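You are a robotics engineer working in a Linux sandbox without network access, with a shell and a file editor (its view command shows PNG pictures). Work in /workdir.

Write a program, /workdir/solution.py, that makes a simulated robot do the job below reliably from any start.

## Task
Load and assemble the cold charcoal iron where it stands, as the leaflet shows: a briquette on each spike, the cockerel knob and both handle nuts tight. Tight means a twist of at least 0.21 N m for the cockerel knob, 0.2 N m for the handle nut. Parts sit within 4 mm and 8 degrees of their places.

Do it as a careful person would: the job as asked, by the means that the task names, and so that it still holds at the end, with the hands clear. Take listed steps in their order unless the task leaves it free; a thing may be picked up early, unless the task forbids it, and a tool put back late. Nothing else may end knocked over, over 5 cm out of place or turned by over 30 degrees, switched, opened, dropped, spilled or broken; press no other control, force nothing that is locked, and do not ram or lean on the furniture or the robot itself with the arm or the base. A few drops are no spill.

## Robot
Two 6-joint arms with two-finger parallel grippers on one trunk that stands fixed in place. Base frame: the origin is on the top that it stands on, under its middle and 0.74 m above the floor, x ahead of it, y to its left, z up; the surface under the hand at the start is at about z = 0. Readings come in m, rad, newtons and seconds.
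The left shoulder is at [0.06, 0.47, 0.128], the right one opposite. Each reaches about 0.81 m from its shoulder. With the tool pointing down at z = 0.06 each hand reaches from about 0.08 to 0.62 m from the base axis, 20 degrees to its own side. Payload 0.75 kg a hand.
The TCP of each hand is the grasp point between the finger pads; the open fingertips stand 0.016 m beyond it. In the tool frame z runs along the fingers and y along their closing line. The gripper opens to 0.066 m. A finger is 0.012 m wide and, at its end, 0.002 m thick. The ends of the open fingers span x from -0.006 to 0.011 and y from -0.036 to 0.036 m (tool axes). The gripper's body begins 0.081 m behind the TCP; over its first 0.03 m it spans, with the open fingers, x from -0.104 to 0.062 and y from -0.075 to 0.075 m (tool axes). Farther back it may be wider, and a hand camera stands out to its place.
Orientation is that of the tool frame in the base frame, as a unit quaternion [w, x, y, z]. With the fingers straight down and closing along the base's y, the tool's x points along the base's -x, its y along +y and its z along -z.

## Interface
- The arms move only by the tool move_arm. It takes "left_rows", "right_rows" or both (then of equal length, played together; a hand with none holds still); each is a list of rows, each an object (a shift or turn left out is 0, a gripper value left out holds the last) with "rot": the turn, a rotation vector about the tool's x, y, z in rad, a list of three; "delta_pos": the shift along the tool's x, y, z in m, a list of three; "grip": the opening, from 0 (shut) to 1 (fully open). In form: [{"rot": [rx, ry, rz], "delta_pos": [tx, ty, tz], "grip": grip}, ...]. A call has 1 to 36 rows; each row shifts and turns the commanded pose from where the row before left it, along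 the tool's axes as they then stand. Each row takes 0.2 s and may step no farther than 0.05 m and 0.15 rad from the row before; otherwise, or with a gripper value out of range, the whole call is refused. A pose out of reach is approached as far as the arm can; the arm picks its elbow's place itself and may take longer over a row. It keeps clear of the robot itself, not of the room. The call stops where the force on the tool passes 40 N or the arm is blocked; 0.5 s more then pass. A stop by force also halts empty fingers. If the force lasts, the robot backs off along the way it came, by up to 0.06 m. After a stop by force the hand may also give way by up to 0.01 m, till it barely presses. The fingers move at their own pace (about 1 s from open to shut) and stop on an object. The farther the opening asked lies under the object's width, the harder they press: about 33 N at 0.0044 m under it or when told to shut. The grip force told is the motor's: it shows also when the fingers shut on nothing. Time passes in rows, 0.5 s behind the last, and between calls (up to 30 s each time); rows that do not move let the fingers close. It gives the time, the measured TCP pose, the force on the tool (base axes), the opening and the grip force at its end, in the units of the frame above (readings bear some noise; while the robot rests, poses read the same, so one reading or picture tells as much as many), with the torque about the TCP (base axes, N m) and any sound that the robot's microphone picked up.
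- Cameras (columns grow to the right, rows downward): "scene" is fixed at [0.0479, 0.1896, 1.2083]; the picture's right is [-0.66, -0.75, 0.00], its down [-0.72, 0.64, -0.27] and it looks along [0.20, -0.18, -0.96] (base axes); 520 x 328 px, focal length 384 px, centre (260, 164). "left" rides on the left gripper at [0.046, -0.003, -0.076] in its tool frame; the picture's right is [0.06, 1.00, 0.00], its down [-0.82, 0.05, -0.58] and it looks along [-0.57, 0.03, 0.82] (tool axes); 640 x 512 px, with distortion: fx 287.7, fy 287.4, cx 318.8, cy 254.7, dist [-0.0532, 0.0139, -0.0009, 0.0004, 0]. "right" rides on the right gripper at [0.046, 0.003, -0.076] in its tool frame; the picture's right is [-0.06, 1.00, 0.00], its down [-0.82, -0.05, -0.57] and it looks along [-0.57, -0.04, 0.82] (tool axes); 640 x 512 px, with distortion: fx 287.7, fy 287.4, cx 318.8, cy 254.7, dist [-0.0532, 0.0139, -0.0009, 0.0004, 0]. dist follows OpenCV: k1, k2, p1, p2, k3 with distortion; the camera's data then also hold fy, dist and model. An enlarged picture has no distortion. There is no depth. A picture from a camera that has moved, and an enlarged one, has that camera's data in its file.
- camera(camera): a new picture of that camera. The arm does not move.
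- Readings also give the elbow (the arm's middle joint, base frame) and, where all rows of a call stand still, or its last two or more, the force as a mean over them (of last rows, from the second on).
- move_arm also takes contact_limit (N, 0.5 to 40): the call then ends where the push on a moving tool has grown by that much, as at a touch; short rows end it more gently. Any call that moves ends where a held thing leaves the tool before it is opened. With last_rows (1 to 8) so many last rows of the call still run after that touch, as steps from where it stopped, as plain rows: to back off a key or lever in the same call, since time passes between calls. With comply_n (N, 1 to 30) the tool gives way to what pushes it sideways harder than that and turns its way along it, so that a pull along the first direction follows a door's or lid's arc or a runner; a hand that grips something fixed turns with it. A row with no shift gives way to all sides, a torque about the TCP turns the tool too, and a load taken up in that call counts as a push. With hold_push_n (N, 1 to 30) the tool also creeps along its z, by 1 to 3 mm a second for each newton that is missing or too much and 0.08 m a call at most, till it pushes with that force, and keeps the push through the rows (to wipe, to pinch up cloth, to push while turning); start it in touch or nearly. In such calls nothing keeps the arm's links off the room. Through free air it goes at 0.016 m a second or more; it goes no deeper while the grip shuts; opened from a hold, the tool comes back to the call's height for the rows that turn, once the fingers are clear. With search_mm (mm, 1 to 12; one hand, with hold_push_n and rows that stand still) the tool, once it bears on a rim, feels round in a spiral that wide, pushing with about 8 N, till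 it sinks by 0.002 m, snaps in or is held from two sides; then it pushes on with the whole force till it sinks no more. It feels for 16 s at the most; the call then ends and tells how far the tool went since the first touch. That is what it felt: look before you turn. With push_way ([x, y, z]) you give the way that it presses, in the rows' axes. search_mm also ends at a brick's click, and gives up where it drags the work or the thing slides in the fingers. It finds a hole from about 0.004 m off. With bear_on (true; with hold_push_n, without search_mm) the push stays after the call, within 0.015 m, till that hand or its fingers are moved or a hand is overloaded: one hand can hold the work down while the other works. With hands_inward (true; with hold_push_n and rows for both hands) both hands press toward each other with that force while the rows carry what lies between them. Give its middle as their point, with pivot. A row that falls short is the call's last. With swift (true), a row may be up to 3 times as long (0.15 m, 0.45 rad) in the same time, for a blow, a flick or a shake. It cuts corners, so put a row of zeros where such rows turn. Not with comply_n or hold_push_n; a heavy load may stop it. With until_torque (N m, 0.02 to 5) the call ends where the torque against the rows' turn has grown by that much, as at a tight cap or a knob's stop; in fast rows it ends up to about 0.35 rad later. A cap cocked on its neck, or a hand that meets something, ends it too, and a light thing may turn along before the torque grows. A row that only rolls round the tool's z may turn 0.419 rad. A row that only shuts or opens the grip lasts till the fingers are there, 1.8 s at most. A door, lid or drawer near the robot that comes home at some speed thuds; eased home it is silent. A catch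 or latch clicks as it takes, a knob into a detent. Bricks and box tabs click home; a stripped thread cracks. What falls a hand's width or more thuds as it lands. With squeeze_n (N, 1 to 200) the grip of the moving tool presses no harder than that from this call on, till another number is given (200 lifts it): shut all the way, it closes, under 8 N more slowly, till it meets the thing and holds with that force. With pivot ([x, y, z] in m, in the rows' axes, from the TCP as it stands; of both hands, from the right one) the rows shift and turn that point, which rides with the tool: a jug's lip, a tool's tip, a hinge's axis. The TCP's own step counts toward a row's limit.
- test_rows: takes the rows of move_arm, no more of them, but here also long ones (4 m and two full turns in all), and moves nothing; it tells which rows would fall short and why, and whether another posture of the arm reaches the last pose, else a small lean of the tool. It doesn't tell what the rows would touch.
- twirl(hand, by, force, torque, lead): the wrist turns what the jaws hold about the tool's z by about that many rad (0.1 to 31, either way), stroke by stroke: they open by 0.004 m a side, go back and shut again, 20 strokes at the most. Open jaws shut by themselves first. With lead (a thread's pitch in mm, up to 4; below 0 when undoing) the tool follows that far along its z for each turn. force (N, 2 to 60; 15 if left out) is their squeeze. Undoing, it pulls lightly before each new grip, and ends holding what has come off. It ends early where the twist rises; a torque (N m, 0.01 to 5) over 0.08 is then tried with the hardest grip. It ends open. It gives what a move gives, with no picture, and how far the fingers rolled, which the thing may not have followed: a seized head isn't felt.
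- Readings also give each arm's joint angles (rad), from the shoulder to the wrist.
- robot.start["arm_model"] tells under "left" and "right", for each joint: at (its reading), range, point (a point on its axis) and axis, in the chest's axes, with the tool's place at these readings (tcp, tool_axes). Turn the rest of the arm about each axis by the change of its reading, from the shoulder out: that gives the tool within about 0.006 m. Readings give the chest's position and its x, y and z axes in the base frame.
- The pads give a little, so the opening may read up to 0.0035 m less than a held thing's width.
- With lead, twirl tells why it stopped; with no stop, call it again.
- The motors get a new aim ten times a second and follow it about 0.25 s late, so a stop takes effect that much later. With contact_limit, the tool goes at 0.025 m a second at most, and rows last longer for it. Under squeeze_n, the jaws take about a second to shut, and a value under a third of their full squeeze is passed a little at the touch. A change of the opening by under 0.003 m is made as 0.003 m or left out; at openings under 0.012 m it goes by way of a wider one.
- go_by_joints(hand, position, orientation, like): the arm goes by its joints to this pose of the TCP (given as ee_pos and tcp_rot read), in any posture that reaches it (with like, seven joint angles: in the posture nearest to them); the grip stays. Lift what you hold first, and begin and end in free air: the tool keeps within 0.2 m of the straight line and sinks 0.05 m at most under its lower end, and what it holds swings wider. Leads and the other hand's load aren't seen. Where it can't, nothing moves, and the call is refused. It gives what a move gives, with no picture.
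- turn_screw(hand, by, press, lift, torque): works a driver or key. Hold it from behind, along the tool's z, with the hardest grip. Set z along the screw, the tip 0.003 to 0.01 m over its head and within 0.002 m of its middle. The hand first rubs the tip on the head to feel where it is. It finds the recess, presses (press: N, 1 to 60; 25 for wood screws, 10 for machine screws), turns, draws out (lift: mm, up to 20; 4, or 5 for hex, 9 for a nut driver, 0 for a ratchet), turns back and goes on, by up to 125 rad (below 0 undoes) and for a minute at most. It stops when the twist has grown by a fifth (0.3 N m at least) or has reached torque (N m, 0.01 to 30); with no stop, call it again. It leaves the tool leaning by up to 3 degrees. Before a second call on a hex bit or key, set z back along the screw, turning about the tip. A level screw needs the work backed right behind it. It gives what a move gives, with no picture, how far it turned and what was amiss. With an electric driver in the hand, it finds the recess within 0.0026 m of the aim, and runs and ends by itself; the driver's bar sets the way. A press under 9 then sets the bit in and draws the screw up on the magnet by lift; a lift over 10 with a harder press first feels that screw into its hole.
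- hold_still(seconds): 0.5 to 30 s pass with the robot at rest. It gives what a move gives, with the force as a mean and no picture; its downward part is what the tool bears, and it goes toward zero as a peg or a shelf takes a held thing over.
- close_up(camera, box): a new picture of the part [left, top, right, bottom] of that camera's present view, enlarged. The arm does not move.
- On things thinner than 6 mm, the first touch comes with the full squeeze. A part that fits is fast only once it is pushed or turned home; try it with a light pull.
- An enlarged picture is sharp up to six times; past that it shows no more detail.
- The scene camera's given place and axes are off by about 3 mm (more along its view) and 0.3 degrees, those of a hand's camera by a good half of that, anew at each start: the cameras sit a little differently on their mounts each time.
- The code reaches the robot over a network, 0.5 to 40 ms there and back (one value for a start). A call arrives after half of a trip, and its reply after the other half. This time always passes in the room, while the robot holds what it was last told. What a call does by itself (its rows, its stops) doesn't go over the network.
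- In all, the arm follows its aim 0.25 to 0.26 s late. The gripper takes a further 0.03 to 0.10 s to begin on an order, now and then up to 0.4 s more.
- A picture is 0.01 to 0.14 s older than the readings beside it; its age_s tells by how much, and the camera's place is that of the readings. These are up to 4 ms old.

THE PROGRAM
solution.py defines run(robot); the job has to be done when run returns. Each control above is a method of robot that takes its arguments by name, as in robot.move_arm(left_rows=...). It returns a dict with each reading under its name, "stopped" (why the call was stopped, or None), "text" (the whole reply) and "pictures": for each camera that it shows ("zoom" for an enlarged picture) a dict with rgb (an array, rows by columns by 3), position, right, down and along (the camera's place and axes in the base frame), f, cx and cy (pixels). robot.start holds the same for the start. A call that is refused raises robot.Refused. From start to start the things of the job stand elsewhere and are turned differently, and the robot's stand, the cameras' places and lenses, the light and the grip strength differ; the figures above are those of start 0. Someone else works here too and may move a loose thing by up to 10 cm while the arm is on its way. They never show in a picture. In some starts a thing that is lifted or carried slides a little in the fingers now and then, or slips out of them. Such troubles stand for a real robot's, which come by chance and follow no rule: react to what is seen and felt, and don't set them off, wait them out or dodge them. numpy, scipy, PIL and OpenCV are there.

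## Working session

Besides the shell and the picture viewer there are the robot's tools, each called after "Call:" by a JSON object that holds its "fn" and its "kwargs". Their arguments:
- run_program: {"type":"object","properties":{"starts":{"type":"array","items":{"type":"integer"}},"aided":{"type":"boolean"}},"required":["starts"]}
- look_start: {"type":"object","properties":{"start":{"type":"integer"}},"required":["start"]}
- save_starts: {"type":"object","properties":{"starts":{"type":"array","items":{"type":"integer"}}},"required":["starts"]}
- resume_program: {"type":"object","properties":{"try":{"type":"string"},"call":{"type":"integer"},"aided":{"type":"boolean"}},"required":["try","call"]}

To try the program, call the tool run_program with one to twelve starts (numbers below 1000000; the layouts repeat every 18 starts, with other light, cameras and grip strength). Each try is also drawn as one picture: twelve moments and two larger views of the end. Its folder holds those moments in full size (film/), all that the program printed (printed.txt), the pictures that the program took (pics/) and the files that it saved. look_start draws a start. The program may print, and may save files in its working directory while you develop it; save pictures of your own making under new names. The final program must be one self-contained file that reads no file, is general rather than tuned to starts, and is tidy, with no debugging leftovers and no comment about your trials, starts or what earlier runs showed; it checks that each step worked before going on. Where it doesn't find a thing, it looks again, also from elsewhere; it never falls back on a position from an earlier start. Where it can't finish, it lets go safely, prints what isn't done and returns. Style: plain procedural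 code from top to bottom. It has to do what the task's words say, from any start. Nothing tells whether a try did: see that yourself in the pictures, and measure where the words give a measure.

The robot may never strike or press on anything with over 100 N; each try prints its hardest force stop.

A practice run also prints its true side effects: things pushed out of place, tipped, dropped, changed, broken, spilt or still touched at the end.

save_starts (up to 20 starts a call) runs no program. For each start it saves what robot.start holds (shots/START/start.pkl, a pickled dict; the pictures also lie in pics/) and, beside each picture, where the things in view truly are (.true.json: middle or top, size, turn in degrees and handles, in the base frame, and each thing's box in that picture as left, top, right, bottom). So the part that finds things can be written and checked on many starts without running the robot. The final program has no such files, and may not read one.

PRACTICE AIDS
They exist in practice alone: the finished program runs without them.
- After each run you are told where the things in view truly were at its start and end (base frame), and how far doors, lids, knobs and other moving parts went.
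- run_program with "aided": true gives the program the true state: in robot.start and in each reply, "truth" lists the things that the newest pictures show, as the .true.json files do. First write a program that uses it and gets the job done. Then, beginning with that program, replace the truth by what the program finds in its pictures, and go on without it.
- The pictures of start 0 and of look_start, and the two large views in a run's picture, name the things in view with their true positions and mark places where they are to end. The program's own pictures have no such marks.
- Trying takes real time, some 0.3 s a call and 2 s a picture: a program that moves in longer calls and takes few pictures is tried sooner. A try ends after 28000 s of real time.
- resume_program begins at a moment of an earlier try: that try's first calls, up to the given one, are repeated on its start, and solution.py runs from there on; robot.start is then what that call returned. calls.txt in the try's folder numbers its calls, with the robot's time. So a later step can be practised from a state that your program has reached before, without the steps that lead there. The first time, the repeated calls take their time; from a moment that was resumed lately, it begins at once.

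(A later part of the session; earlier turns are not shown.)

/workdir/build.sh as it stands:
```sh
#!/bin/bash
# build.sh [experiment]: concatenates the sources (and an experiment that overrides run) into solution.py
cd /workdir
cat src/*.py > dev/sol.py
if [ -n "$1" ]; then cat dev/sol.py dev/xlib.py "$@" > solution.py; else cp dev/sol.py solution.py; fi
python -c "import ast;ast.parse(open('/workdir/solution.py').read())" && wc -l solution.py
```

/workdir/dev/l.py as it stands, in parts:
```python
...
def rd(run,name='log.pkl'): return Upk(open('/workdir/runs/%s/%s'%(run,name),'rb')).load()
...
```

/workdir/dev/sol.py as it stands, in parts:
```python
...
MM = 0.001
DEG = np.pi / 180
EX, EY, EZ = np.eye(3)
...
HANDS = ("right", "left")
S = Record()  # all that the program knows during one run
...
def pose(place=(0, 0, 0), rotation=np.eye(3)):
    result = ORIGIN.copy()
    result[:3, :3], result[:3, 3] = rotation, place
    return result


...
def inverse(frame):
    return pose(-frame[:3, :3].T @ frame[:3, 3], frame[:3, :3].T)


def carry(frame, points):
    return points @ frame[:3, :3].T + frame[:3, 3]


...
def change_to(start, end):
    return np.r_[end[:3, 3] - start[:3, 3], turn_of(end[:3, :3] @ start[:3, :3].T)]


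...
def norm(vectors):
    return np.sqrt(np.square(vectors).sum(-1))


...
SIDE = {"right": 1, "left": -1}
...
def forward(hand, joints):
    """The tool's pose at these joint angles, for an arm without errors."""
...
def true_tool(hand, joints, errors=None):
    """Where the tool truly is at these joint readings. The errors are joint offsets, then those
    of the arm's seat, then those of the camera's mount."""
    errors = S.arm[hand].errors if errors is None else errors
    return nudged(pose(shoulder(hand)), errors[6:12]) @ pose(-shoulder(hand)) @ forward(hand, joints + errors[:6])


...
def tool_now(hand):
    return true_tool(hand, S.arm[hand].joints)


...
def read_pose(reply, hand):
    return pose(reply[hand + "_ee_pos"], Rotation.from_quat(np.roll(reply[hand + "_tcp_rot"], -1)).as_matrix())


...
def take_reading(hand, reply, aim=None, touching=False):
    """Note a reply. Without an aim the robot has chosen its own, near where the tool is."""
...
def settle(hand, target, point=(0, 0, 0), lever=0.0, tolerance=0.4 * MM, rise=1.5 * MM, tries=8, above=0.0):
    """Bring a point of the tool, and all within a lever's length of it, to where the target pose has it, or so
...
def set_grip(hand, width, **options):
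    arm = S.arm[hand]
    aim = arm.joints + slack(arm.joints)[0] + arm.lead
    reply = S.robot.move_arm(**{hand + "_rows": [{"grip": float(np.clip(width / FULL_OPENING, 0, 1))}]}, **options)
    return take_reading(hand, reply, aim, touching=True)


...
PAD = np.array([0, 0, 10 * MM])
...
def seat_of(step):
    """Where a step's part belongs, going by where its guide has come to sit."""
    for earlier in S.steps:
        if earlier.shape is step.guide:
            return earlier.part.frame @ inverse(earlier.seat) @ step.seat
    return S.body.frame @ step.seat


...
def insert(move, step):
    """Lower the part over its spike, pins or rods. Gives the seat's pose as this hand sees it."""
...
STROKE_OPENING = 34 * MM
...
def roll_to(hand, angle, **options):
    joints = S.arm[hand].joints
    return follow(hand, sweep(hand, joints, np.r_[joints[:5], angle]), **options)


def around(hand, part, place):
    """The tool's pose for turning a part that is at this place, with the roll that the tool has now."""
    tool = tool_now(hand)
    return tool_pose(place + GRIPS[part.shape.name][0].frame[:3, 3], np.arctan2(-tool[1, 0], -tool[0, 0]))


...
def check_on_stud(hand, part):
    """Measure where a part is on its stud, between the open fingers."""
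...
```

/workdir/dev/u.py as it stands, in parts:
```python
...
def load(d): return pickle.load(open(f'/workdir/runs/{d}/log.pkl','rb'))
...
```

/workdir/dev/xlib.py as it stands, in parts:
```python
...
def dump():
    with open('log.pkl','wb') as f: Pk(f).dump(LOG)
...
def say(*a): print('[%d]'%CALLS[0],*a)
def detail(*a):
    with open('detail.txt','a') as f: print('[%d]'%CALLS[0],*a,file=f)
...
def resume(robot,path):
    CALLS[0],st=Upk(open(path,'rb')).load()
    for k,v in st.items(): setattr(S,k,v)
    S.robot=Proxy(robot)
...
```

View /workdir/runs/028_start10/film.png

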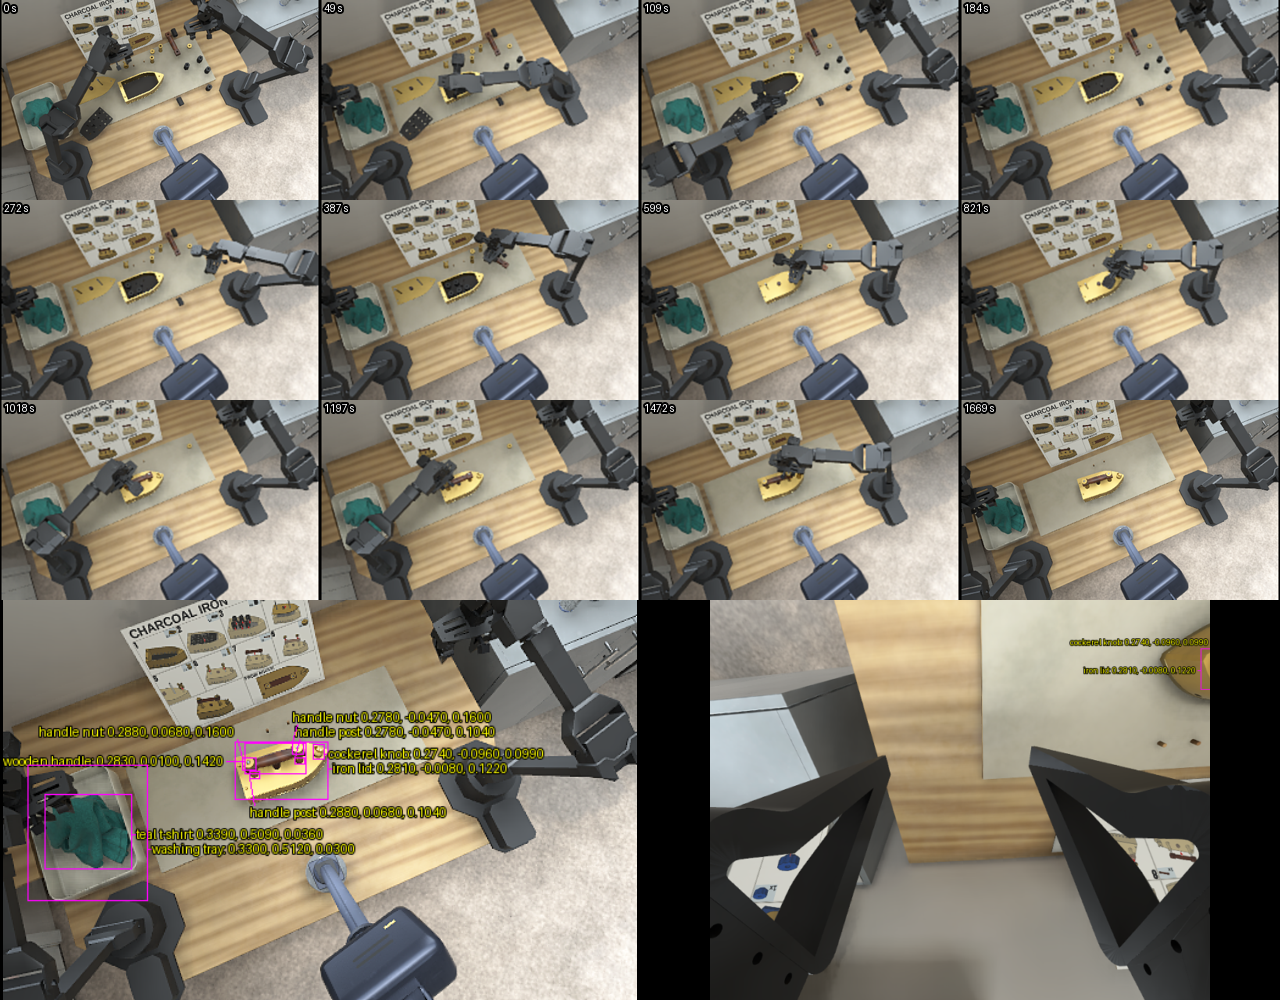

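```bash
cd /workdir && cat dev/l.py | head -40; sed -n '/^\[6[0-9][0-9]\]/,$p' runs/028_start10/detail.txt | grep -v "STOPPED move_arm.*torque" | sed -n 1,110p | cut -c1-170
```

```text
"""l.py run [first_call last_call] [kinds]: sheet of the logged fits"""
from v import *
SHAPES={s.name:s for s in (BODY,GRATE,LID,BRIQUETTE,POST,HANDLE,NUT,KNOB,BOARD,LEAFLET,TRUNK,FINGER,PALM)}
class Upk(pickle.Unpickler):
    def persistent_load(self,n): return SHAPES[n]
def rd(run,name='log.pkl'): return Upk(open('/workdir/runs/%s/%s'%(run,name),'rb')).load()
def unpack(e):
    p=Record(**vars(e['picture'])); p.image=cv2.imdecode(p.image,1)
    if not hasattr(S,'arm'): S.arm={}
    S.arm[p.hand]=Record(mount=e['mount'],errors=np.zeros(18)); return p
if __name__=='__main__':
    L=rd(sys.argv[1]); a,b=int(sys.argv[2]),int(sys.argv[3]); kinds=sys.argv[4].split(',') if len(sys.argv)>4 else ('inspect','load','guide','placed')
    ims=[];labs=[]
    for e in L:
        if e['tag'] in kinds and a<=e['call']<=b:
            p=unpack(e)
            try: im=found_draw(p,e['seen'],e['camera'],e['others'],0.55,2000)
            except Exception as x: im=cv2.resize(p.image,None,fx=.55,fy=.55)
            ims.append(im); labs.append('%d %s %.2f'%(e['call'],e['tag'],e['support']))
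    sheet(ims[:16],'tmp/a.png',min(4,len(ims)),1,labs)
[600] placed handle [-0.1 -0.6 -0.7  0.4  0.4 -0.1] sup 0.92 len 323
[600] checkpoint 11
[600] MOVE nut right pitch 18 cost 6.6 [ 444. -130.   16.] tilt 0 -> [380.  20.] tilt 0
[602] inspect nut [0.5 0.2 2.4 0.  0.1 2.7] sup 0.88 len 187
[604] grip nut [-0.8 -0.  -0.8] [-0.3  0.3 -0.4  0.1 -0.1 -0. ] 24.2
[606] load nut [-1.  -0.   0.9  0.3  0.   0.4] sup 0.92 len 148
[608] load nut [-1.7  0.   3.4 -0.  -1.2  0.4] sup 0.90 len 144
[610] down nut [ 0.7  0.7  0.1  0.3 -0.1 -0.3]
[612] MOVE nut left pitch 0 cost 2.4 [381.  21.  16.] tilt 0 FINAL
[615] inspect nut [-1.6  1.9  2.4  0.  -0.  -0.7] sup 0.94 len 210
[623] grip nut [ 0.2 -0.5 -0.2] [ 0.2 -0.1  0.3  0.3  0.2 -0. ] 24.2
[625] load nut [-0.3 -0.4  1.2  0.3 -0.1  0.4] sup 0.97 len 150
[627] guide lid [-0.4  0.8  0.3  0.  -0.   0. ] sup 0.99 len 334
[629] load nut [ 0.3  0.   2.4 -0.1  3.8  0.5] sup 0.98 len 140
[631] entry nut [0.  0.3 0.2] [-0.   0.2 -5.8]
[632] load nut [ 0.3  0.   0.2 -0.1  4.1  0.2] sup 0.98 len 136
[636] inspect nut [-0.9 -0.3 -2.3 -0.6 -0.4 -5.4] sup 0.89 len 211
[636] turns 0.27 8.7
[647] inspect nut [ 0.2 -0.4 -1.4  0.1  0.1  1.9] sup 0.96 len 203
[647] turns 1.35 7.2
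[657] inspect nut [ 0.2 -0.4 -1.4  0.1  0.  -6.3] sup 0.94 len 202
[657] turns 2.43 5.9
[667] inspect nut [-0.2 -0.1 -1.3  0.1  0.1  6.8] sup 0.95 len 199
[667] turns 3.51 4.6
[680] inspect nut [-0.3  0.  -1.2  0.   0.1  4. ] sup 0.96 len 202
[680] turns 4.59 3.4
[693] inspect nut [ 0.3 -0.  -1.5  0.   0.1 -2.3] sup 0.95 len 196
[693] turns 5.67 1.9
[704] inspect nut [-0.1  0.2 -0.8  0.1  0.1  5.4] sup 0.94 len 196
[704] turns 6.32 1.1
[725] tighten [0.0, -0.02, 0.04, 0.06, 0.1, 0.12, 0.12, 0.14, 0.14, 0.16, 0.17, 0.2, 0.18, 0.22, 0.19, 0.21, 0.2, 0.21, 0.2, 0.01] [3.3 0.3 0.1] 33.1
[729] inspect nut [-0.  -0.3 -0.   0.1 -0.1  3.3] sup 0.89 len 167
[729] turns 6.35 1.1
[749] tighten [0.0, 0.2, 0.17, 0.0, 0.02, -0.0, 0.02, 0.04, 0.11, 0.16, 0.18, 0.16, 0.2, 0.2, 0.21, 0.19, 0.21] [ 2.6  0.  -0.1] 32.9
[750] STOPPED move_arm stopped in row 6 (left hand): the held thing left the tool; the commanded pose is now the measured one
[753] inspect nut [ 0.7 -1.2 -4.7 -0.   0.2 -2.4] sup 0.58 len 140
[753] TROUBLE the nut is not seen on its stud
[754] checkpoint l754
[754] look again at [265.7  60.  171.3]
[764] iron [ 3.3 -0.1 -0.1 -0.  -0.  -2.1] 0.96 1026.4
[764] looked 0 []
[766] inspect nut [0.2 2.  0.6 0.  0.  0.2] sup 0.96 len 211
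[779] inspect nut [-0.1 -1.5 -0.7  0.1  0.1  3.8] sup 0.94 len 199
[779] turns 0.17 1.4
[800] tighten [0.0, 0.14, 0.04, 0.0, 0.02, 0.04, 0.1, 0.1, 0.16, 0.16, 0.14, 0.18, 0.17, 0.2, 0.19, 0.17, 0.23] [2.5 0.1 0.3] 32.8
[804] inspect nut [ 0.3 -0.2  0.3 -0.   0.1 -1.7] sup 0.93 len 166
[804] turns 0.26 1.7
[833] tighten [0.0, 0.01, 0.0, 0.05, 0.03, 0.02, -0.02, 0.04, 0.03, -0.01, 0.06, 0.06, 0.03, 0.0, 0.03, 0.05, -0.01, 0.07, 0.04, 0.03, 0.04, 0.06, 0.09, 0.03, 0.05] [ 0. 
[837] inspect nut [ 0.2 -0.5 -0.   0.   0.1 -1.4] sup 0.94 len 196
[837] turns 0.31 1.6
[851] tighten [0.0, 0.21, 0.27, 0.24, 0.27, -0.05, 0.07, 0.04, 0.05, 0.1, 0.12, 0.1, 0.13] [ 2.6  0.6 -0. ] 32.9
[852] STOPPED move_arm stopped in row 7 (left hand): the held thing left the tool; the commanded pose is now the measured one
[855] inspect nut [ 1.5 -1.5 -3.7  0.   0.3  0.2] sup 0.56 len 124
[855] TROUBLE the nut is not seen on its stud
[856] checkpoint l856
[856] look again at [273.6  63.2 171. ]
[866] iron [ 4.   0.1  0.1 -0.  -0.  -2.7] 0.94 1073.5
[866] looked 0 []
[868] inspect nut [-0.2  2.4  0.5  0.   0.  -2. ] sup 0.94 len 211
[877] inspect nut [-0.4 -1.2 -0.8  0.1  0.   3.5] sup 0.97 len 199
[877] turns 0.18 1.3
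[902] tighten [0.0, 0.09, 0.15, 0.14, 0.12, 0.13, 0.07, 0.09, 0.06, -0.08, 0.02, 0.12, 0.11, 0.2, 0.15, 0.21, 0.25, 0.21, 0.29, 0.28, 0.27, 0.32] [-0.7  0.2  0.2] 32.8
[904] checkpoint 12
[904] MOVE nut right pitch 0 cost 1.1 [ 394. -329.   17.] tilt 1 FINAL
[907] inspect nut [-0.2 -0.9  1.6  0.5  0.4 -0.3] sup 0.94 len 210
[913] grip nut [ 0.7 -0.2 -0.1] [-0.6 -0.6  0.2  0.2 -0.1 -0.3] 24.2
[915] load nut [-0.8  0.1  1.1  0.2 -0.6  0.7] sup 0.91 len 160
[917] guide lid [ 0.1 -0.1  0.4  0.  -0.  -0. ] sup 1.00 len 337
[919] load nut [-0.1  0.   0.3 -0.4  0.1  0.2] sup 0.94 len 160
[923] entry nut [-0.1 -0.  -2.4] [-0.8  0.1 -8.5]
[924] load nut [ 0.3 -0.1  0.1 -0.1 -3.1 -0.3] sup 0.93 len 163
[928] inspect nut [ 1.5 -0.3  0.3  0.1  0.3 -3. ] sup 0.93 len 210
[928] turns 0.27 8.7
[939] inspect nut [-0.1 -0.2 -1.3  0.1  0.  -3.2] sup 0.93 len 206
[939] turns 1.35 7.4
[952] inspect nut [ 0.  -0.1 -1.2  0.1 -0.  -4.2] sup 0.93 len 203
[952] turns 2.43 6.2
[962] inspect nut [-0.2  0.1 -1.5  0.1 -0.  -3.7] sup 0.93 len 206
[962] turns 3.51 4.7
[975] inspect nut [ 0.4 -0.  -1.5  0.1  0.  -3.1] sup 0.92 len 206
[975] turns 4.59 3.2
[985] inspect nut [ 0.  -0.  -1.   0.  -0.1  0.5] sup 0.91 len 203
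[985] turns 5.67 2.2
[991] inspect nut [ 0.2 -0.  -0.6  0.1 -0.  -3. ] sup 0.91 len 206
[991] turns 6.03 1.5
[1010] tighten [0.0, 0.0, 0.0, 0.06, 0.11, 0.13, 0.15, 0.16, 0.21, 0.19, 0.22, 0.22, 0.23, 0.27, 0.28, 0.26, 0.31, 0.29] [0.5 0.2 0.1] 33.6
[1012] checkpoint 13
[1022] iron [ 0.1 -0.3  0.2  0.  -0.  -0.1] 0.87 654.0
[1022] review lid [-0.  -0.4  0.3] 0.88 652.0
[1022] review cockerel knob [-0.1  0.3 -0.1] 0.83 450.0
[1022] review rear post [-0.6 -0.6  1.2] 0.89 82.3
[1022] review front post [-0.9  0.5  1.6] 0.93 78.0
[1022] review handle [-0.7 -0.6  0.2] 0.87 721.4
[1022] review rear nut [-1.6 -2.7  2.5] 0.83 192.1
[1022] review front nut [-0.4  0.2  0. ] 0.80 422.0
[1023] real 4121 s, cpu 57 s
```

```bash
cd /workdir && export OMP_NUM_THREADS=1 OPENBLAS_NUM_THREADS=1 && cat > dev/tt.py <<'E'
from l import *
import re
def seqs(run):
    L=rd(run); out=[]
    for ln in open('runs/%s/detail.txt'%run):
        m=re.match(r'\[(\d+)\] tighten \[(.*?)\]',ln)
        if m:
            c=int(m.group(1)); n=len(m.group(2).split(','))-1
            F=[e for e in L if e['tag']=='follow' and c-n<e['call']<=c]
            insp=[e for e in L if e['tag']=='inspect' and e['call']<c][-1]
            out.append((c,F,insp))
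    return L,out
if __name__=='__main__':
  for run in sys.argv[1:]:
    L,out=seqs(run); n,st=rd(run,'ck_13.pkl')
    for c,F,insp in out:
        h=F[0]['hand']; er=st['arm'][h].errors
        T0=true_tool(h,F[0]['start'],er); rel=inverse(T0)@insp['seen'].frame
        print(run,c,h,insp['seen'].shape.name,'nut in tool',rel[:3,3]*1000)
        A=[]
        for e in F:
            T=true_tool(h,e['end'],er); R=forward(h,e['end'])[:3,:3]
            A.append(np.r_[abs(e['end'][5]-F[0]['start'][5])*100,-R[:,2]@e['torque']*100,e['width']*1e4-230,(T[:3,3]-T0[:3,3])@T[:3,:3][:,:2]*1e4,(np.array(e['force'])@R)[:2]])
        for nm,row in zip(('ang','tq','w','dx','dy','fx','fy'),np.array(A).T): print('   %-3s'%nm,' '.join('%3.0f'%v for v in row))
E
python dev/tt.py 028_start10 028_start14
```

```text
028_start10 532 right knob nut in tool [ 0.32 -0.23 11.74]
   ang   0   2   4   7  10  12  15  16  19  20  23  25  26  28  30  32
   tq   24  26  24  22  20  16  16  13  12  16  17  17  31  28  34  39
   w    23  23  23  23  23  23  21  21  20  20  20  20  18  18  18  20
   dx    0  -1  -2  -2  -2  -2  -2  -2  -3  -3  -3  -2  -3  -3  -3  -3
   dy    0   0  -1  -1  -1  -0   0   0   0   1   1   1   0   1   1   1
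   fx   -1   1   0   0   0  -1  -3   1   1  -1   1   1   0   1  -3  -3
   fy   -3   2   2   3   1  -3  -5   2   2  -3   3   0   1   2  -4  -4
028_start10 725 left nut nut in tool [-0.48  0.46 11.26]
   ang   3   5   7   8  10  12  14  17  19  21  23  25  27  30  31  33  36  38  42
   tq    1   7   9  13  15  15  17  17  19  20  23  21  26  22  24  23  24  23   4
   w    13  13  12  13  12  12  12  12  12  12  12  12  12  12  12  12  12  12   8
   dx    4   6   8   9  10  11  13  13  14  15  17  15  17  18  20  21  23  25  33
   dy    1   2   2   3   2   3   3   3   3   4   3   3   3   3   4   4   3   1   3
   fx    2   1   1   1   0   0   0   1   0  -1   0   0   0  -0   0  -0   0   1   1
   fy   -5  -4  -5  -5  -6  -5  -5  -4  -5  -5  -6  10  -4  -5  -4  -5  -3   6   2
028_start10 749 left nut nut in tool [-0.18  0.49  9.6 ]
   ang   1   3   8   9  12  13  15  17  19  21  23  25  27  29  31  34
   tq   23  20   3   5   3   5   7  14  19  21  19  23  23  24  22  24
   w    20  20  16  15  13  13  12  12  12  12  12  12  12  12  12  12
   dx   -0   2   7   8  11  12  16  17  19  21  24  22  20  20  22  26
   dy    1   1   2   1   2   3   3   4   4   5   4   4   4   4   4   0
   fx    1   1   2  -0   1   1   1   1   1   0   1   1   1   1   0   1
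   fy   -1  -0   0   9  -1   8  -0  -1  -0   0   0  -0  -0   6   0   5
028_start10 800 left nut nut in tool [ 0.23  0.33 11.43]
   ang   1   4   7   9  11  13  15  16  18  21  23  24  27  29  31  33
   tq   17   7   3   5   7  13  13  19  19  17  21  20  23  22  20  26
   w    20  16  13  13  13  13  12  12  12  12  12  12  12  12  12  12
   dx    1   3   6   8  10  11  15  17  18  19  20  20  21  23  25  25
   dy   -1   1   2   1   1   2   2   3   3   3   2   2   2   2   2   1
   fx    1   0  -0   0  -0   0   1   0   1   0  -1  -0   1   1   1   0
   fy   -2  -3   4   1  -0   2   5   5   1   1  -6  -5   1   2  -4   2
028_start10 833 left nut nut in tool [-0.88  0.19  9.37]
   ang   2   4   7   8  10  13  15  17  20  22  24  26  28  31  32  35  37  40  41  44  46  48  50  52
   tq    4   3   8   6   5   1   7   6   2   9   9   6   3   6   8   2  10   7   5   7   9  12   6   8
   w    12  12  12  12  12  12  12  12  12  12  12  12  12  12  12  12  12  12  12  12  12  12  12  12
   dx   -0  -1  -1  -2  -2  -2  -2  -2  -1  -1  -1  -1  -1  -1  -1  -1  -1   0   0   0   0   0   0   0
   dy    0   0   1   1   1   2   2   2   3   3   3   3   3   5   5   5   6   5   5   6   7   7   7   8
   fx   -2  -0  -0  -1  -1  -1  -0   0  -1  -1   0  -1  -0  -0   1  -0   0   2   1  -2  -1   2  -2  -2
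   fy   12   1   1   5   5  -4   6  -5  -4  -4   6  -4  -4  -4   7   6   5   6   6  -4  -3   5  -2  -4
028_start10 851 left nut nut in tool [-0.17  0.28  9.5 ]
   ang   0   2   5   7  11  13  15  17  20  21  23  25
   tq   24  30  27  30  -2  10   7   8  13  15  13  16
   w    16  16  16  18  15  13  13  12  12  12  10   8
   dx    0   2   5   4  10  12  15  19  22  24  24  26
   dy    0  -1  -0   1   1   2   3   3   4   5   6   6
   fx    1   1   1   2   1   0  -0  -0   0   0   2   1
   fy   -6  -5  -5   3   0   6  -5   6  -4   7   6  -4
028_start10 902 left nut nut in tool [ 0.6   0.46 11.2 ]
   ang   1   3   5   8  10  12  15  17  21  22  23  25  27  29  31  33  35  38  39  41  43
   tq   12  18  17  15  16  10  12   9  -5   5  15  14  23  18  24  28  24  32  31  30  35
   w    20  20  20  20  18  18  16  16  13  13  13  12  12  12  12  12  12  12  12  12  13
   dx   -1  -1  -2  -2  -5  -6  -9  -8  -5  -5  -4  -3  -4  -5  -6  -6  -7  -8  -8  -8  -7
   dy    1   1   1   1   1   1   0   0   1   1   1   1   1   1   1   2   1   1   1   2   2
   fx    0   0  -0   0   0   0   0   1   0   0   0   1  -0  -0   0   2   2   0   2   2   0
   fy    2   1   2  -7   2  -7   7  -2  -2   7   6   8   4  -7  -3   7   6  -3   6   6   2
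028_start10 1010 right nut nut in tool [ 0.23 -0.38 11.1 ]
   ang   2   4   6   8  10  12  14  16  18  20  22  24  26  28  30  33  34
   tq    3   3   9  14  16  18  19  24  22  25  25  26  30  31  29  34  32
   w    15  13  13  13  13  12  12  12  12  12  12  12  12  12  13  13  13
   dx    3   5   8   9   9   9   8   8   7   7   6   6   6   5   6   6   5
   dy    1   1   2   2   2   1   2   1   2   1   2   2   2   1   2   2   2
   fx   -1  -0   0   1  -0   1  -0   1  -1   1   1  -0   2  -1   2   3   3
   fy    5   5   3  -7   2  11  11  11  -7  10  -6  -5   8  -5  10   8   8
028_start14 488 right knob nut in tool [ 0.5   0.02 12.53]
   ang   1   3   5   7   9  11  14  16  18  20  23  24  27  28  30  33  34  37  39  41  43  46  48  50
   tq    8  15  15  19  19  17  16  19  20  18  16  16  21  21  25  21  32  33  27  26  29  28  22  28
   w    24  24  24  24  24  24  24  24  21  21  21  21  21  21  21  21  21  21  21  21  21  21  24  24
   dx    0   0   0   0  -1  -3  -4  -5  -6  -6  -7  -7  -7  -6  -8  -8  -8  -9  -9  -9  -9 -10 -10  -9
   dy    0   0   0   0   0   1  -0   0  -0   1   1   1   1   3   3   3   3   3   3   3   3   4   4   3
   fx   -0  -1  -1  -1   1   1   1   2   3   2  -0  -0   1   1   1   2   0   3   4   1   0   0  -1  -0
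   fy   -0   1  -1  -1   4   5   4   4   5   6  -0   0   0   0  -0   4   1   4   5   1   1   0  -1  -0
028_start14 744 left nut nut in tool [-0.82 -0.29  9.75]
   ang   1   4   5   7  10  12  14  16  18  21  22  24  27  28  31  33  35  38  42  44  46  48
   tq   14  11  15  13  21  16  22  19  22  24  21  25  19  25  23  19  23  12   4   8   2  12
   w    15  15  15  15  15  15  15  15  15  15  15  15  15  15  15  15  15  15  12  12  12   9
   dx   -0  -1  -1  -2  -1  -1  -2  -1  -2  -3  -2  -3  -2  -1   1   3   6  10  15  18  22  24
   dy   -0   0  -0   0   1   2   0   2   2   2   2   3   3   3   5   6   6   5   7   7   9  11
   fx    3  -2   1  -1   2  -1   1   1  -0   0   1   2   3   2   1   1   2  -0  -4  -4   6  -6
   fy  -15  18  -7   3 -16  17 -15   7  18 -17  19  20  20  17   5   8   3  -4 -18 -19  19 -19
028_start14 774 left nut nut in tool [-0.45 -0.13  9.23]
   ang   3   5   7   8  10  13  14  17  19  21  23  25  27  30  31  34  36  40  42  45  46
   tq    7   8  12  12  17  16  23  18  15  20  27  21  28  31  27  30  24   5  11   4  12
   w    15  15  15  15  15  15  15  15  15  15  15  15  15  15  15  15  18  15  12  12  12
   dx    2   5   5   5   5   5   5   3   3   1  -1  -2  -0   2   4   7   9  15  17  22  24
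   dy    0   1   2   0   1   1   1   2   2   2   2   2   3   3   3   4   5   7   8  10  10
   fx   -1  -1  -1   1   1   2   1   1   1   1   1   0   1  -0  -1  -3  -3   1  -1   6  -2
   fy    9  10  18 -10 -11 -18  -5  16  10   8   8  -1   9 -10 -10 -19 -17   0  -8  16  -9
028_start14 872 right nut nut in tool [-0.67  0.01 11.24]
   ang   2   4   7   8  11  12  14  16  19  21
   tq    5  -0   1   6  12  13  13  14  14  15
   w    18  18  15  15  15  15  12  15  15  15
   dx    1   4   7  11  14  16  19  20  23  25
   dy    3   4   3   2   3   3   4   4   4   4
   fx    1   2   2   1   1   0   1   0   0  -1
   fy   -4  -7  -8  -6  -8   2  -4  -3  -2  -1
028_start14 905 right nut nut in tool [-0.58 -0.1   9.32]
   ang   3   4   7   9  12  13  16  18  20  22  24  27  28  31  33  35  37  40  41  44  46  48  51  53
   tq    4   6   3   5  -1   5   0   8   4   4   1   5   3   5   7   8   3   8   3   2   3   5   6   4
   w    18  18  18  18  18  18  18  18  18  15  15  15  15  15  15  15  15  15  15  15  15  15  15  15
   dx    1   0   0  -0  -0  -1  -0   1   1  -1  -1  -0  -0   0   0   1   1   2   2   5   5   6   6   7
   dy    1   1   3   3   3   4   5   6   6   7   8   8   9  10  11  11  11  13  13  12  12  12  14  14
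   fx    4   3   2   1   2   1   1   1   1   0   1  -0  -1  -1  -2  -2  -1  -1  -1  -1  -2  -1  -3  -3
   fy  -19 -17 -13 -11 -14 -11 -10 -14 -20 -19 -11  -4  -4 -18  -9 -16  -9  -9  -9  -9 -10  -2 -10 -12
028_start14 933 right nut nut in tool [-0.63 -0.21  7.79]
   ang   2   4   6   8  10  12  14  17  19  21  23  25  27  29  31  33  35  37  40  44  45  47
   tq    5  10   6   8  12   9  13  16  20  19  16  20  22  20  19  24  23  25  27   5   6  11
   w    18  18  15  15  15  12  15  15  15  15  15  15  15  15  15  15  15  15  15  12  12  12
   dx    2   4   7  10  13  15  14  12  12  11   9   9   9   9   7   7   9  11  17  21  22  25
   dy    1   2   2   4   4   5   5   4   4   4   4   4   4   5   3   3   3   3   5   9   9   9
   fx    1   0  -0  -1   2   3   1   0   1   1   0   0   1   1   1   0   1   1   1   1   0   2
   fy    1   1   7   7  -1 -11   7   8  -5  -8   9  -3  -2 -12   8 -10  -1  -1  -1  -2  -3   1
028_start14 958 right nut nut in tool [ 1.    0.16 10.41]
   ang   3   4   7   8  11  12  15  17  19  21  23  24  27  29  31  33
   tq   10  12   9  12  16  14  17  16  19  19  17  25  28  29  35  32
   w    15  15  15  15  15  15  15  15  15  15  15  15  15  15  15  15
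   dx    0  -0  -1  -1  -0  -0   0  -1  -1  -1  -1  -0  -1  -1  -1   1
   dy    1   1   2   2   2   2   2   3   3   3   3   3   4   4   4   4
   fx   -0   1   2   1   2   1   2   2   1   0   1   1   1   2  -0  -1
   fy    0  -6  -6  -6  -8  -8 -10 -10 -10 -11 -10 -11  -7  -2  -7  -9
```

```bash
cd /workdir && cat dev/x8.py; sed -n '856,866p' runs/028_start14/calls.txt | cut -c1-200; head -3 runs/028_start14/calls.txt | cut -c1-200; grep -n "^\[8[5-7]" runs/028_start14/detail.txt | cut -c1-150; python - <<'E'
import json,glob
f=glob.glob('/workdir/shots/0/pics/*right*.true.json')+glob.glob('/workdir/shots/0/*right*.true.json')
d=json.load(open(f[0])); print(f[0]); print([x for x in (d if isinstance(d,list) else d.get('things',d)) if 'nut' in str(x)][:1])
E
```

```text
def upgrade():
    new=make_steps()
    for a,b in zip(S.steps,new):
        for k,v in vars(b).items():
            if not hasattr(a,k): setattr(a,k,v)
    S.iron_in_doubt=False
    for arm in S.arm.values(): arm.push=getattr(arm,'push',np.zeros(6))
def run(robot):
    try:
        resume(robot,'/workdir/runs/018_start0/ck_8.pkl'); upgrade()
        for k,step in list(enumerate(S.steps))[9:]:
            do_step(step); save(k)
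    except Trouble as e: say('Trouble',e)
    finally: dump()
856 1433.1 s move_arm
857 1434.0 s move_arm
858 1438.1 s move_arm
859 1438.2 s close_up
860 1438.9 s move_arm
861 1439.7 s move_arm
862 1440.6 s move_arm
863 1441.7 s move_arm
864 1442.8 s move_arm
865 1443.9 s move_arm
866 1445.1 s move_arm
1 6.4 s move_arm
2 9.5 s move_arm
3 9.6 s close_up
4:[86] inspect grate [ 0.1 -0.1 -0.1 -0.1 -0.1  0. ] sup 0.99 len 815
224:[853] inspect nut [ 0.6  0.3 -1.   0.  -0.   0.9] sup 0.94 len 210
225:[853] turns 5.67 2.4
226:[856] STOPPED move_arm stopped in row 19 (right hand): the torque grew by the amount asked; the commanded pose is now the measured one
227:[859] inspect nut [-0.3  0.2 -0.5  0.  -0.   1. ] sup 0.95 len 210
228:[859] turns 6.05 1.9
229:[872] tighten [0.0, 0.02, -0.03, -0.02, 0.03, 0.08, 0.1, 0.1, 0.11, 0.11, 0.12] [2.5 0.4 0.3] 23.1
230:[873] STOPPED move_arm stopped in row 7 (right hand): the held thing left the tool; the commanded pose is now the measured one
231:[876] inspect nut [ 0.8  0.1 -0.2  0.1  0.1  0.5] sup 0.95 len 150
232:[876] turns 6.19 1.7
/workdir/shots/0/pics/000_right.true.json
[{'name': 'handle nut', 'centre': [0.435, -0.202, 0.016], 'size': [0.026, 0.026, 0.016], 'yaw': -15.0, 'tilt': 0, 'foot_top_z': [0.008, 0.024], 'box': [400, 179, 424, 202]}]
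```

```bash
cd /workdir && cat > dev/x11.py <<'E'
H='right'
def yaw():
    r=S.robot.close_up(camera=H,box=[200,200,440,392]); ns=[t for t in r.get('truth',[]) if 'nut' in t['name']]
    ns=sorted(ns,key=lambda t:t['centre'][1])
    return ns[0]['yaw'] if ns else np.nan
def tq(r): return -read_pose(r,H)[:3,2]@r[H+'_wrist_torque']
def centre(first,dx=0.0):
    set_grip(H,STROKE_OPENING); y0=yaw(); roll_to(H,first); y1=yaw()
    check_on_stud(H,PART[0]); p=PART[0]; place=np.r_[p.frame[:2,3],SEAT[0][2,3]+0.5*MM]
    settle(H,around(H,p,place)@pose(EX*dx),PAD,tolerance=0.5*MM,rise=1.5*MM,tries=4)
    say('centre: yaw',y0,y1,'nut in tool',(inverse(tool_now(H))@p.frame)[:3,3]*1000)
def series(step,n,rest,every=1):
    arm=S.arm[H]; set_grip(H,0,squeeze_n=200); a0=arm.joints[5]; p0=tool_now(H)[:3,3]; A=[]; y=yaw(); say('gripped',y,arm.width*1000)
    for k in range(n):
        r=roll_to(H,a0+SIDE[H]*(0.008+step*(k+1)),touching=True,relaxed=k==0,rest=rest); T=tool_now(H)
        A.append([abs(arm.joints[5]-a0)/DEG,tq(r)*100,arm.width*1e4-230,(T[:3,3]-p0)@T[:3,0]*1e4,y-yaw() if k%every==every-1 else np.nan])
        if r['stopped'] or norm(T[:3,3]-p0)>3.5*MM: break
    for nm,row in zip(('ang','tq','w','dx','nut'),np.array(A).T): print('   %-3s'%nm,' '.join('%3.0f'%v for v in row))
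PART=[0]; SEAT=[0]
def start(robot):
    resume(robot,'/workdir/runs/028_start14/ck_13.pkl'); CALLS[0]=0
    for h in HANDS: take_reading(h,robot.start)
    step=S.steps[13]; PART[0]=step.part; SEAT[0]=seat_of(step)
    return S.arm[H].joints[5]
def run(robot):
    first=start(robot)
    try:
        for step,n,rest,every in ((0.022,24,2,2),(0.022,24,2,2),(0.06,9,0,1),(0.06,9,0,1)):
            centre(first); series(step,n,rest,every)
        centre(first)
    except Trouble as e: say('Trouble',e)
    finally: dump()
E
./build.sh dev/x11.py
```

```text
2028 solution.py
```

Call:
{"fn": "resume_program", "kwargs": {"try": "028_start14", "call": 858, "aided": true}}

```text
start 14: the program ran to its end; ended at 1529 s after 144 calls; force stops 0; side effects: none; picture: runs/029_start14/film.png
truly, at the start (base frame, m): fire grate middle [0.216, 0.259, 0.029], turned 176.0 degrees; charcoal briquette middle [0.223, -0.226, 0.029], turned -180.0 degrees; charcoal briquette middle [0.226, -0.304, 0.029], turned 58.0 degrees; charcoal briquette middle [0.172, -0.33, 0.021], turned 153.0 degrees; charcoal briquette middle [0.31, -0.225, 0.029], turned -90.0 degrees; charcoal briquette middle [0.291, -0.348, 0.029], turned 169.0 degrees; charcoal briquette middle [0.245, -0.352, 0.029], turned 10.0 degrees; iron lid middle [0.422, 0.177, 0.056], turned -90.0 degrees; handle post middle [0.531, 0.087, 0.027], turned 125.0 degrees; handle post middle [0.435, -0.094, 0.036], turned -56.0 degrees; wooden handle middle [0.43, -0.281, 0.018], turned -1.0 degrees; cockerel knob middle [0.438, -0.17, 0.018], turned 73.0 degrees; handle nut middle [0.506, -0.208, 0.016], turned -22.0 degrees; handle nut middle [0.354, -0.41, 0.016], turned 152.0 degrees;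 charcoal iron body middle [0.325, -0.058, 0.049], turned -90.0 degrees; beige work board middle [0.36, -0.05, 0.011], turned -90.0 degrees
truly, at the end (base frame, m): fire grate middle [0.327, -0.043, 0.045], turned -91.0 degrees; charcoal briquette middle [0.351, 0.014, 0.05], turned 149.0 degrees; charcoal briquette middle [0.304, 0.014, 0.05], turned -150.0 degrees; iron lid middle [0.326, -0.059, 0.122], turned -90.0 degrees; handle post middle [0.325, -0.098, 0.104], turned 82.0 degrees; handle post middle [0.326, 0.018, 0.104], turned -157.0 degrees; wooden handle middle [0.326, -0.04, 0.142], turned 89.0 degrees; cockerel knob middle [0.325, -0.148, 0.099], turned -116.0 degrees; handle nut middle [0.326, 0.018, 0.16], turned -47.0 degrees; handle nut middle [0.325, -0.098, 0.16], turned 157.0 degrees; charcoal iron body middle [0.326, -0.058, 0.049], turned -90.0 degrees; beige work board middle [0.36, -0.05, 0.011], turned -90.0 degrees; teal t-shirt middle [0.389, 0.459, 0.036], its own corners (two of the hem, then the upper outer ends) [[0.385, 0.538, 0.005], [0.393, 0.466, 0.005], [0.291, 0.41, 0.005], [0.466, 0.514, 0.005]], the middle of its top edge [0.366, 0.375, 0.009], 21% lying open; washing tray middle [0.38, 0.462, 0.03], turned -90.0 degrees; leaflet middle [0.635, -0.05, 0.133], turned -90.0 degrees
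[9] centre: yaw 163.0 163.0 nut in tool [0.3 0.6 8.7]
[11] gripped 163.0 25.1
   ang   1   2   3   5   6   8   8  10  11  12  13  14  15  16  17  19  20  21  22  24  25  27  29  30
   tq   22  13  16  16  13   3   8  10  13  15  22  23  20  29  27  26  32  28  27  28  27  21   6  11
   w    21  21  21  18  18  15  15  15  15  15  15  15  15  15  15  15  15  15  15  15  18  18  15  15
   dx   -0   0  -1  -0  -1   2   4   5   6   5   6   6   6   7   8   9  11  12  15  17  20  23  30  32
   nut nan   0 nan   0 nan   0 nan   0 nan   0 nan   0 nan   0 nan   1 nan   2 nan   2 nan   2 nan   3
[56] centre: yaw 160.0 160.0 nut in tool [ 1.6  0.4 10. ]
[58] gripped 160.0 25.1
   ang   1   2   3   5   6   7   9  10  11  12  13  14  15  17  18  19  20  21  22  24  25
   tq   18  19  20   9  12  11   4   3  11  12  16  18  23  26  32  33  35  36  31  31  28
   w    21  21  21  21  18  18  18  15  15  15  15  15  15  15  15  15  15  15  18  18  18
   dx   -2  -3  -4  -9 -11 -13 -15 -16 -18 -20 -21 -23 -23 -24 -25 -27 -27 -28 -31 -33 -35
   nut nan   0 nan   0 nan   0 nan   0 nan   0 nan   0 nan   0 nan   1 nan   2 nan   2 nan
[98] centre: yaw 157.0 157.0 nut in tool [-0.7  0.7 11.2]
[100] gripped 157.0 24.8
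   ang   2   7  10  13  16
   tq   22  11   9  17  19
   w    18  15  12   9  12
   dx    5  14  21  30  37
   nut   0   0   0   0   0
[116] centre: yaw 157.0 157.0 nut in tool [-0.1 -0.5 11.3]
[118] gripped 157.0 25.1
   ang   2   6  10  14  17  20  23  26  29
   tq   23  15  15   9  12  28  30  32  28
   w    21  21  21  18  15  15  15  18  18
   dx    1   1   0  -5  -7  -8  -3   4  10
   nut   0   0   0   0   0   0   0   0   0
[144] centre: yaw 157.0 157.0 nut in tool [-0.1 -0.4  8.5]
```

```bash
cd /workdir && export OMP_NUM_THREADS=1 OPENBLAS_NUM_THREADS=1 && cat > dev/tf.py <<'E'
from l import *
rows=[]
for k in (0,1,4,8,10,14):
    L=rd('028_start%d'%k)
    for e in L:
        if e['tag']!='follow' or e['touching'] or e['load'] or e['stopped']: continue
        h=e['hand']; q=e['end']; T=forward(h,q)
        J=np.array([change_to(T,forward(h,q+1e-5*a)) for a in np.eye(6)])/1e-5
        tau=J@np.r_[e['force'],e['torque']]
        P=np.vstack([e['start'],e['path']]); d=P[-1]-P[-2]
        # gravity lever of the hand (COM ~0.1 m behind TCP) for each joint
        com=lambda q: carry(forward(h,q),np.array([0,0,-0.1]))[2]
        g=np.array([(com(q+1e-5*a)-com(q))/1e-5 for a in np.eye(6)])
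        rows.append(np.r_[tau,d,g,k])
R=np.array(rows); np.set_printoptions(precision=3)
for j in (3,4,5,1,2):
    print('joint',j)
    g=np.abs(R[:,12+j]); m=np.abs(R[:,6+j])>0.004
    edges=np.unique(np.quantile(g[m],[0,.3,.6,.8,.9,.96,1]))
    for a,b in zip(edges,edges[1:]):
        s=m&(g>=a)&(g<=b); sg=np.sign(R[s,6+j]); t=R[s,j]
        if (sg>0).sum()>2 and (sg<0).sum()>2: print('  lever %.3f-%.3f n %d/%d  half diff %.3f  mean %.3f  sd %.3f'%(a,b,(sg>0).sum(),(sg<0).sum(),(np.median(t[sg>0])-np.median(t[sg<0]))/2,(np.median(t[sg>0])+np.median(t[sg<0]))/2,t[sg>0].std()))
E
python dev/tf.py
```

```text
joint 3
  lever 0.000-0.003 n 77/59  half diff -0.054  mean 0.017  sd 0.108
  lever 0.003-0.014 n 61/75  half diff -0.069  mean -0.000  sd 0.122
  lever 0.014-0.038 n 36/55  half diff -0.000  mean 0.029  sd 0.254
  lever 0.038-0.046 n 20/25  half diff 0.132  mean -0.090  sd 0.292
  lever 0.046-0.051 n 13/14  half diff 0.174  mean -0.102  sd 0.353
  lever 0.051-0.068 n 13/6  half diff -0.121  mean -0.103  sd 0.436
joint 4
  lever 0.000-0.002 n 123/146  half diff -0.202  mean -0.333  sd 1.721
  lever 0.002-0.009 n 118/151  half diff -0.094  mean -0.200  sd 1.927
  lever 0.009-0.022 n 74/105  half diff -0.082  mean -0.266  sd 2.040
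  lever 0.022-0.038 n 31/59  half diff 0.252  mean -0.153  sd 0.940
  lever 0.038-0.048 n 13/41  half diff 0.245  mean -0.223  sd 1.038
  lever 0.048-0.076 n 17/19  half diff -0.561  mean -0.482  sd 1.375
joint 5
  lever 0.000-0.000 n 325/458  half diff -0.001  mean 0.003  sd 0.045
  lever 0.000-0.000 n 22/22  half diff -0.007  mean 0.007  sd 0.039
joint 1
  lever 0.199-0.328 n 97/102  half diff -0.567  mean -0.490  sd 0.444
  lever 0.328-0.452 n 106/93  half diff -1.013  mean -0.665  sd 0.827
  lever 0.452-0.505 n 73/60  half diff -0.026  mean 0.834  sd 1.633
  lever 0.505-0.533 n 41/25  half diff 0.345  mean 0.120  sd 1.707
  lever 0.533-0.557 n 26/14  half diff -2.584  mean 0.607  sd 1.924
  lever 0.557-0.601 n 17/10  half diff -2.774  mean 0.077  sd 1.657
joint 2
  lever 0.138-0.271 n 161/56  half diff -1.489  mean 0.062  sd 0.631
  lever 0.271-0.294 n 123/94  half diff -2.884  mean 0.421  sd 1.007
  lever 0.294-0.308 n 75/69  half diff -2.797  mean -0.578  sd 1.432
  lever 0.308-0.321 n 40/32  half diff -2.680  mean -0.896  sd 1.089
  lever 0.321-0.336 n 26/18  half diff -2.551  mean -0.466  sd 0.973
  lever 0.336-0.348 n 22/7  half diff -2.747  mean -0.428  sd 0.966
```

```bash
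cd /workdir && export OMP_NUM_THREADS=1 OPENBLAS_NUM_THREADS=1 && sed -i 's/tau=J@np.r_\[e\[.force.\],e\[.torque.\]\]/tau=np.r_[(J[:3,:3]@e["force"]),J[3:,3:]@e["torque"]]/' dev/tf.py && python dev/tf.py; python - <<'E'
import sys; sys.path.insert(0,'/workdir/dev')
from l import *
# free rolling while screwing: torque about tool z after the return stroke and after the forward stroke
for k in (0,1,4,8,10,14):
    L=rd('028_start%d'%k); A={}
    for e in L:
        if e['tag']=='follow' and len(e['path'])>5 and np.allclose(e['path'][-1][:5],e['start'][:5]) and not e['stopped']:
            R=forward(e['hand'],e['end'])[:3,:3]; A.setdefault((e['hand'],e['touching']),[]).append(-R[:,2]@e['torque'])
    print(k,{k:'%.3f+-%.3f (%d)'%(np.mean(v),np.std(v),len(v)) for k,v in A.items()})
E
```

```text
joint 3
  lever 0.000-0.003 n 77/59  half diff -0.097  mean -0.001  sd 0.035
  lever 0.003-0.014 n 61/75  half diff -0.098  mean -0.002  sd 0.044
  lever 0.014-0.038 n 36/55  half diff -0.109  mean -0.003  sd 0.053
  lever 0.038-0.046 n 20/25  half diff -0.115  mean -0.012  sd 0.042
  lever 0.046-0.051 n 13/14  half diff -0.125  mean 0.002  sd 0.042
  lever 0.051-0.068 n 13/6  half diff -0.138  mean -0.001  sd 0.038
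joint 4
  lever 0.000-0.002 n 123/146  half diff -0.278  mean -0.002  sd 0.112
  lever 0.002-0.009 n 118/151  half diff -0.286  mean 0.004  sd 0.117
  lever 0.009-0.022 n 74/105  half diff -0.286  mean 0.001  sd 0.151
  lever 0.022-0.038 n 31/59  half diff -0.291  mean -0.004  sd 0.063
  lever 0.038-0.048 n 13/41  half diff -0.286  mean 0.004  sd 0.092
  lever 0.048-0.076 n 17/19  half diff -0.291  mean -0.000  sd 0.062
joint 5
  lever 0.000-0.000 n 325/458  half diff -0.001  mean 0.003  sd 0.045
  lever 0.000-0.000 n 22/22  half diff -0.007  mean 0.007  sd 0.039
joint 1
  lever 0.199-0.328 n 97/102  half diff -0.791  mean -0.540  sd 0.551
  lever 0.328-0.452 n 106/93  half diff -1.069  mean -0.893  sd 0.943
  lever 0.452-0.505 n 73/60  half diff -0.014  mean 1.047  sd 1.832
  lever 0.505-0.533 n 41/25  half diff 0.509  mean 0.122  sd 1.880
  lever 0.533-0.557 n 26/14  half diff -2.891  mean 0.616  sd 2.149
  lever 0.557-0.601 n 17/10  half diff -3.032  mean 0.075  sd 1.831
joint 2
  lever 0.138-0.271 n 161/56  half diff -1.729  mean 0.025  sd 0.645
  lever 0.271-0.294 n 123/94  half diff -2.966  mean 0.543  sd 0.994
  lever 0.294-0.308 n 75/69  half diff -3.049  mean -0.550  sd 1.476
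  lever 0.308-0.321 n 40/32  half diff -2.874  mean -0.810  sd 1.071
  lever 0.321-0.336 n 26/18  half diff -2.792  mean -0.451  sd 0.964
  lever 0.336-0.348 n 22/7  half diff -3.052  mean -0.429  sd 0.970
0 {('right', False): '-0.002+-0.025 (40)', ('right', True): '0.053+-0.029 (38)', ('left', True): '0.042+-0.020 (11)', ('left', False): '-0.012+-0.019 (12)'}
1 {('right', False): '-0.014+-0.027 (40)', ('right', True): '0.048+-0.035 (37)', ('left', True): '0.048+-0.023 (11)', ('left', False): '0.000+-0.022 (12)'}
4 {('right', False): '-0.005+-0.036 (40)', ('right', True): '0.046+-0.028 (37)', ('left', True): '0.044+-0.030 (11)', ('left', False): '-0.007+-0.023 (12)'}
8 {('right', False): '-0.006+-0.023 (40)', ('right', True): '0.058+-0.029 (37)', ('left', True): '0.045+-0.030 (12)', ('left', False): '0.007+-0.019 (12)'}
10 {('right', False): '-0.010+-0.022 (40)', ('right', True): '0.054+-0.039 (38)', ('left', True): '0.044+-0.019 (12)', ('left', False): '-0.022+-0.021 (18)'}
14 {('right', False): '-0.009+-0.028 (43)', ('right', True): '0.047+-0.033 (37)', ('left', True): '0.040+-0.017 (12)', ('left', False): '-0.001+-0.017 (13)'}
```

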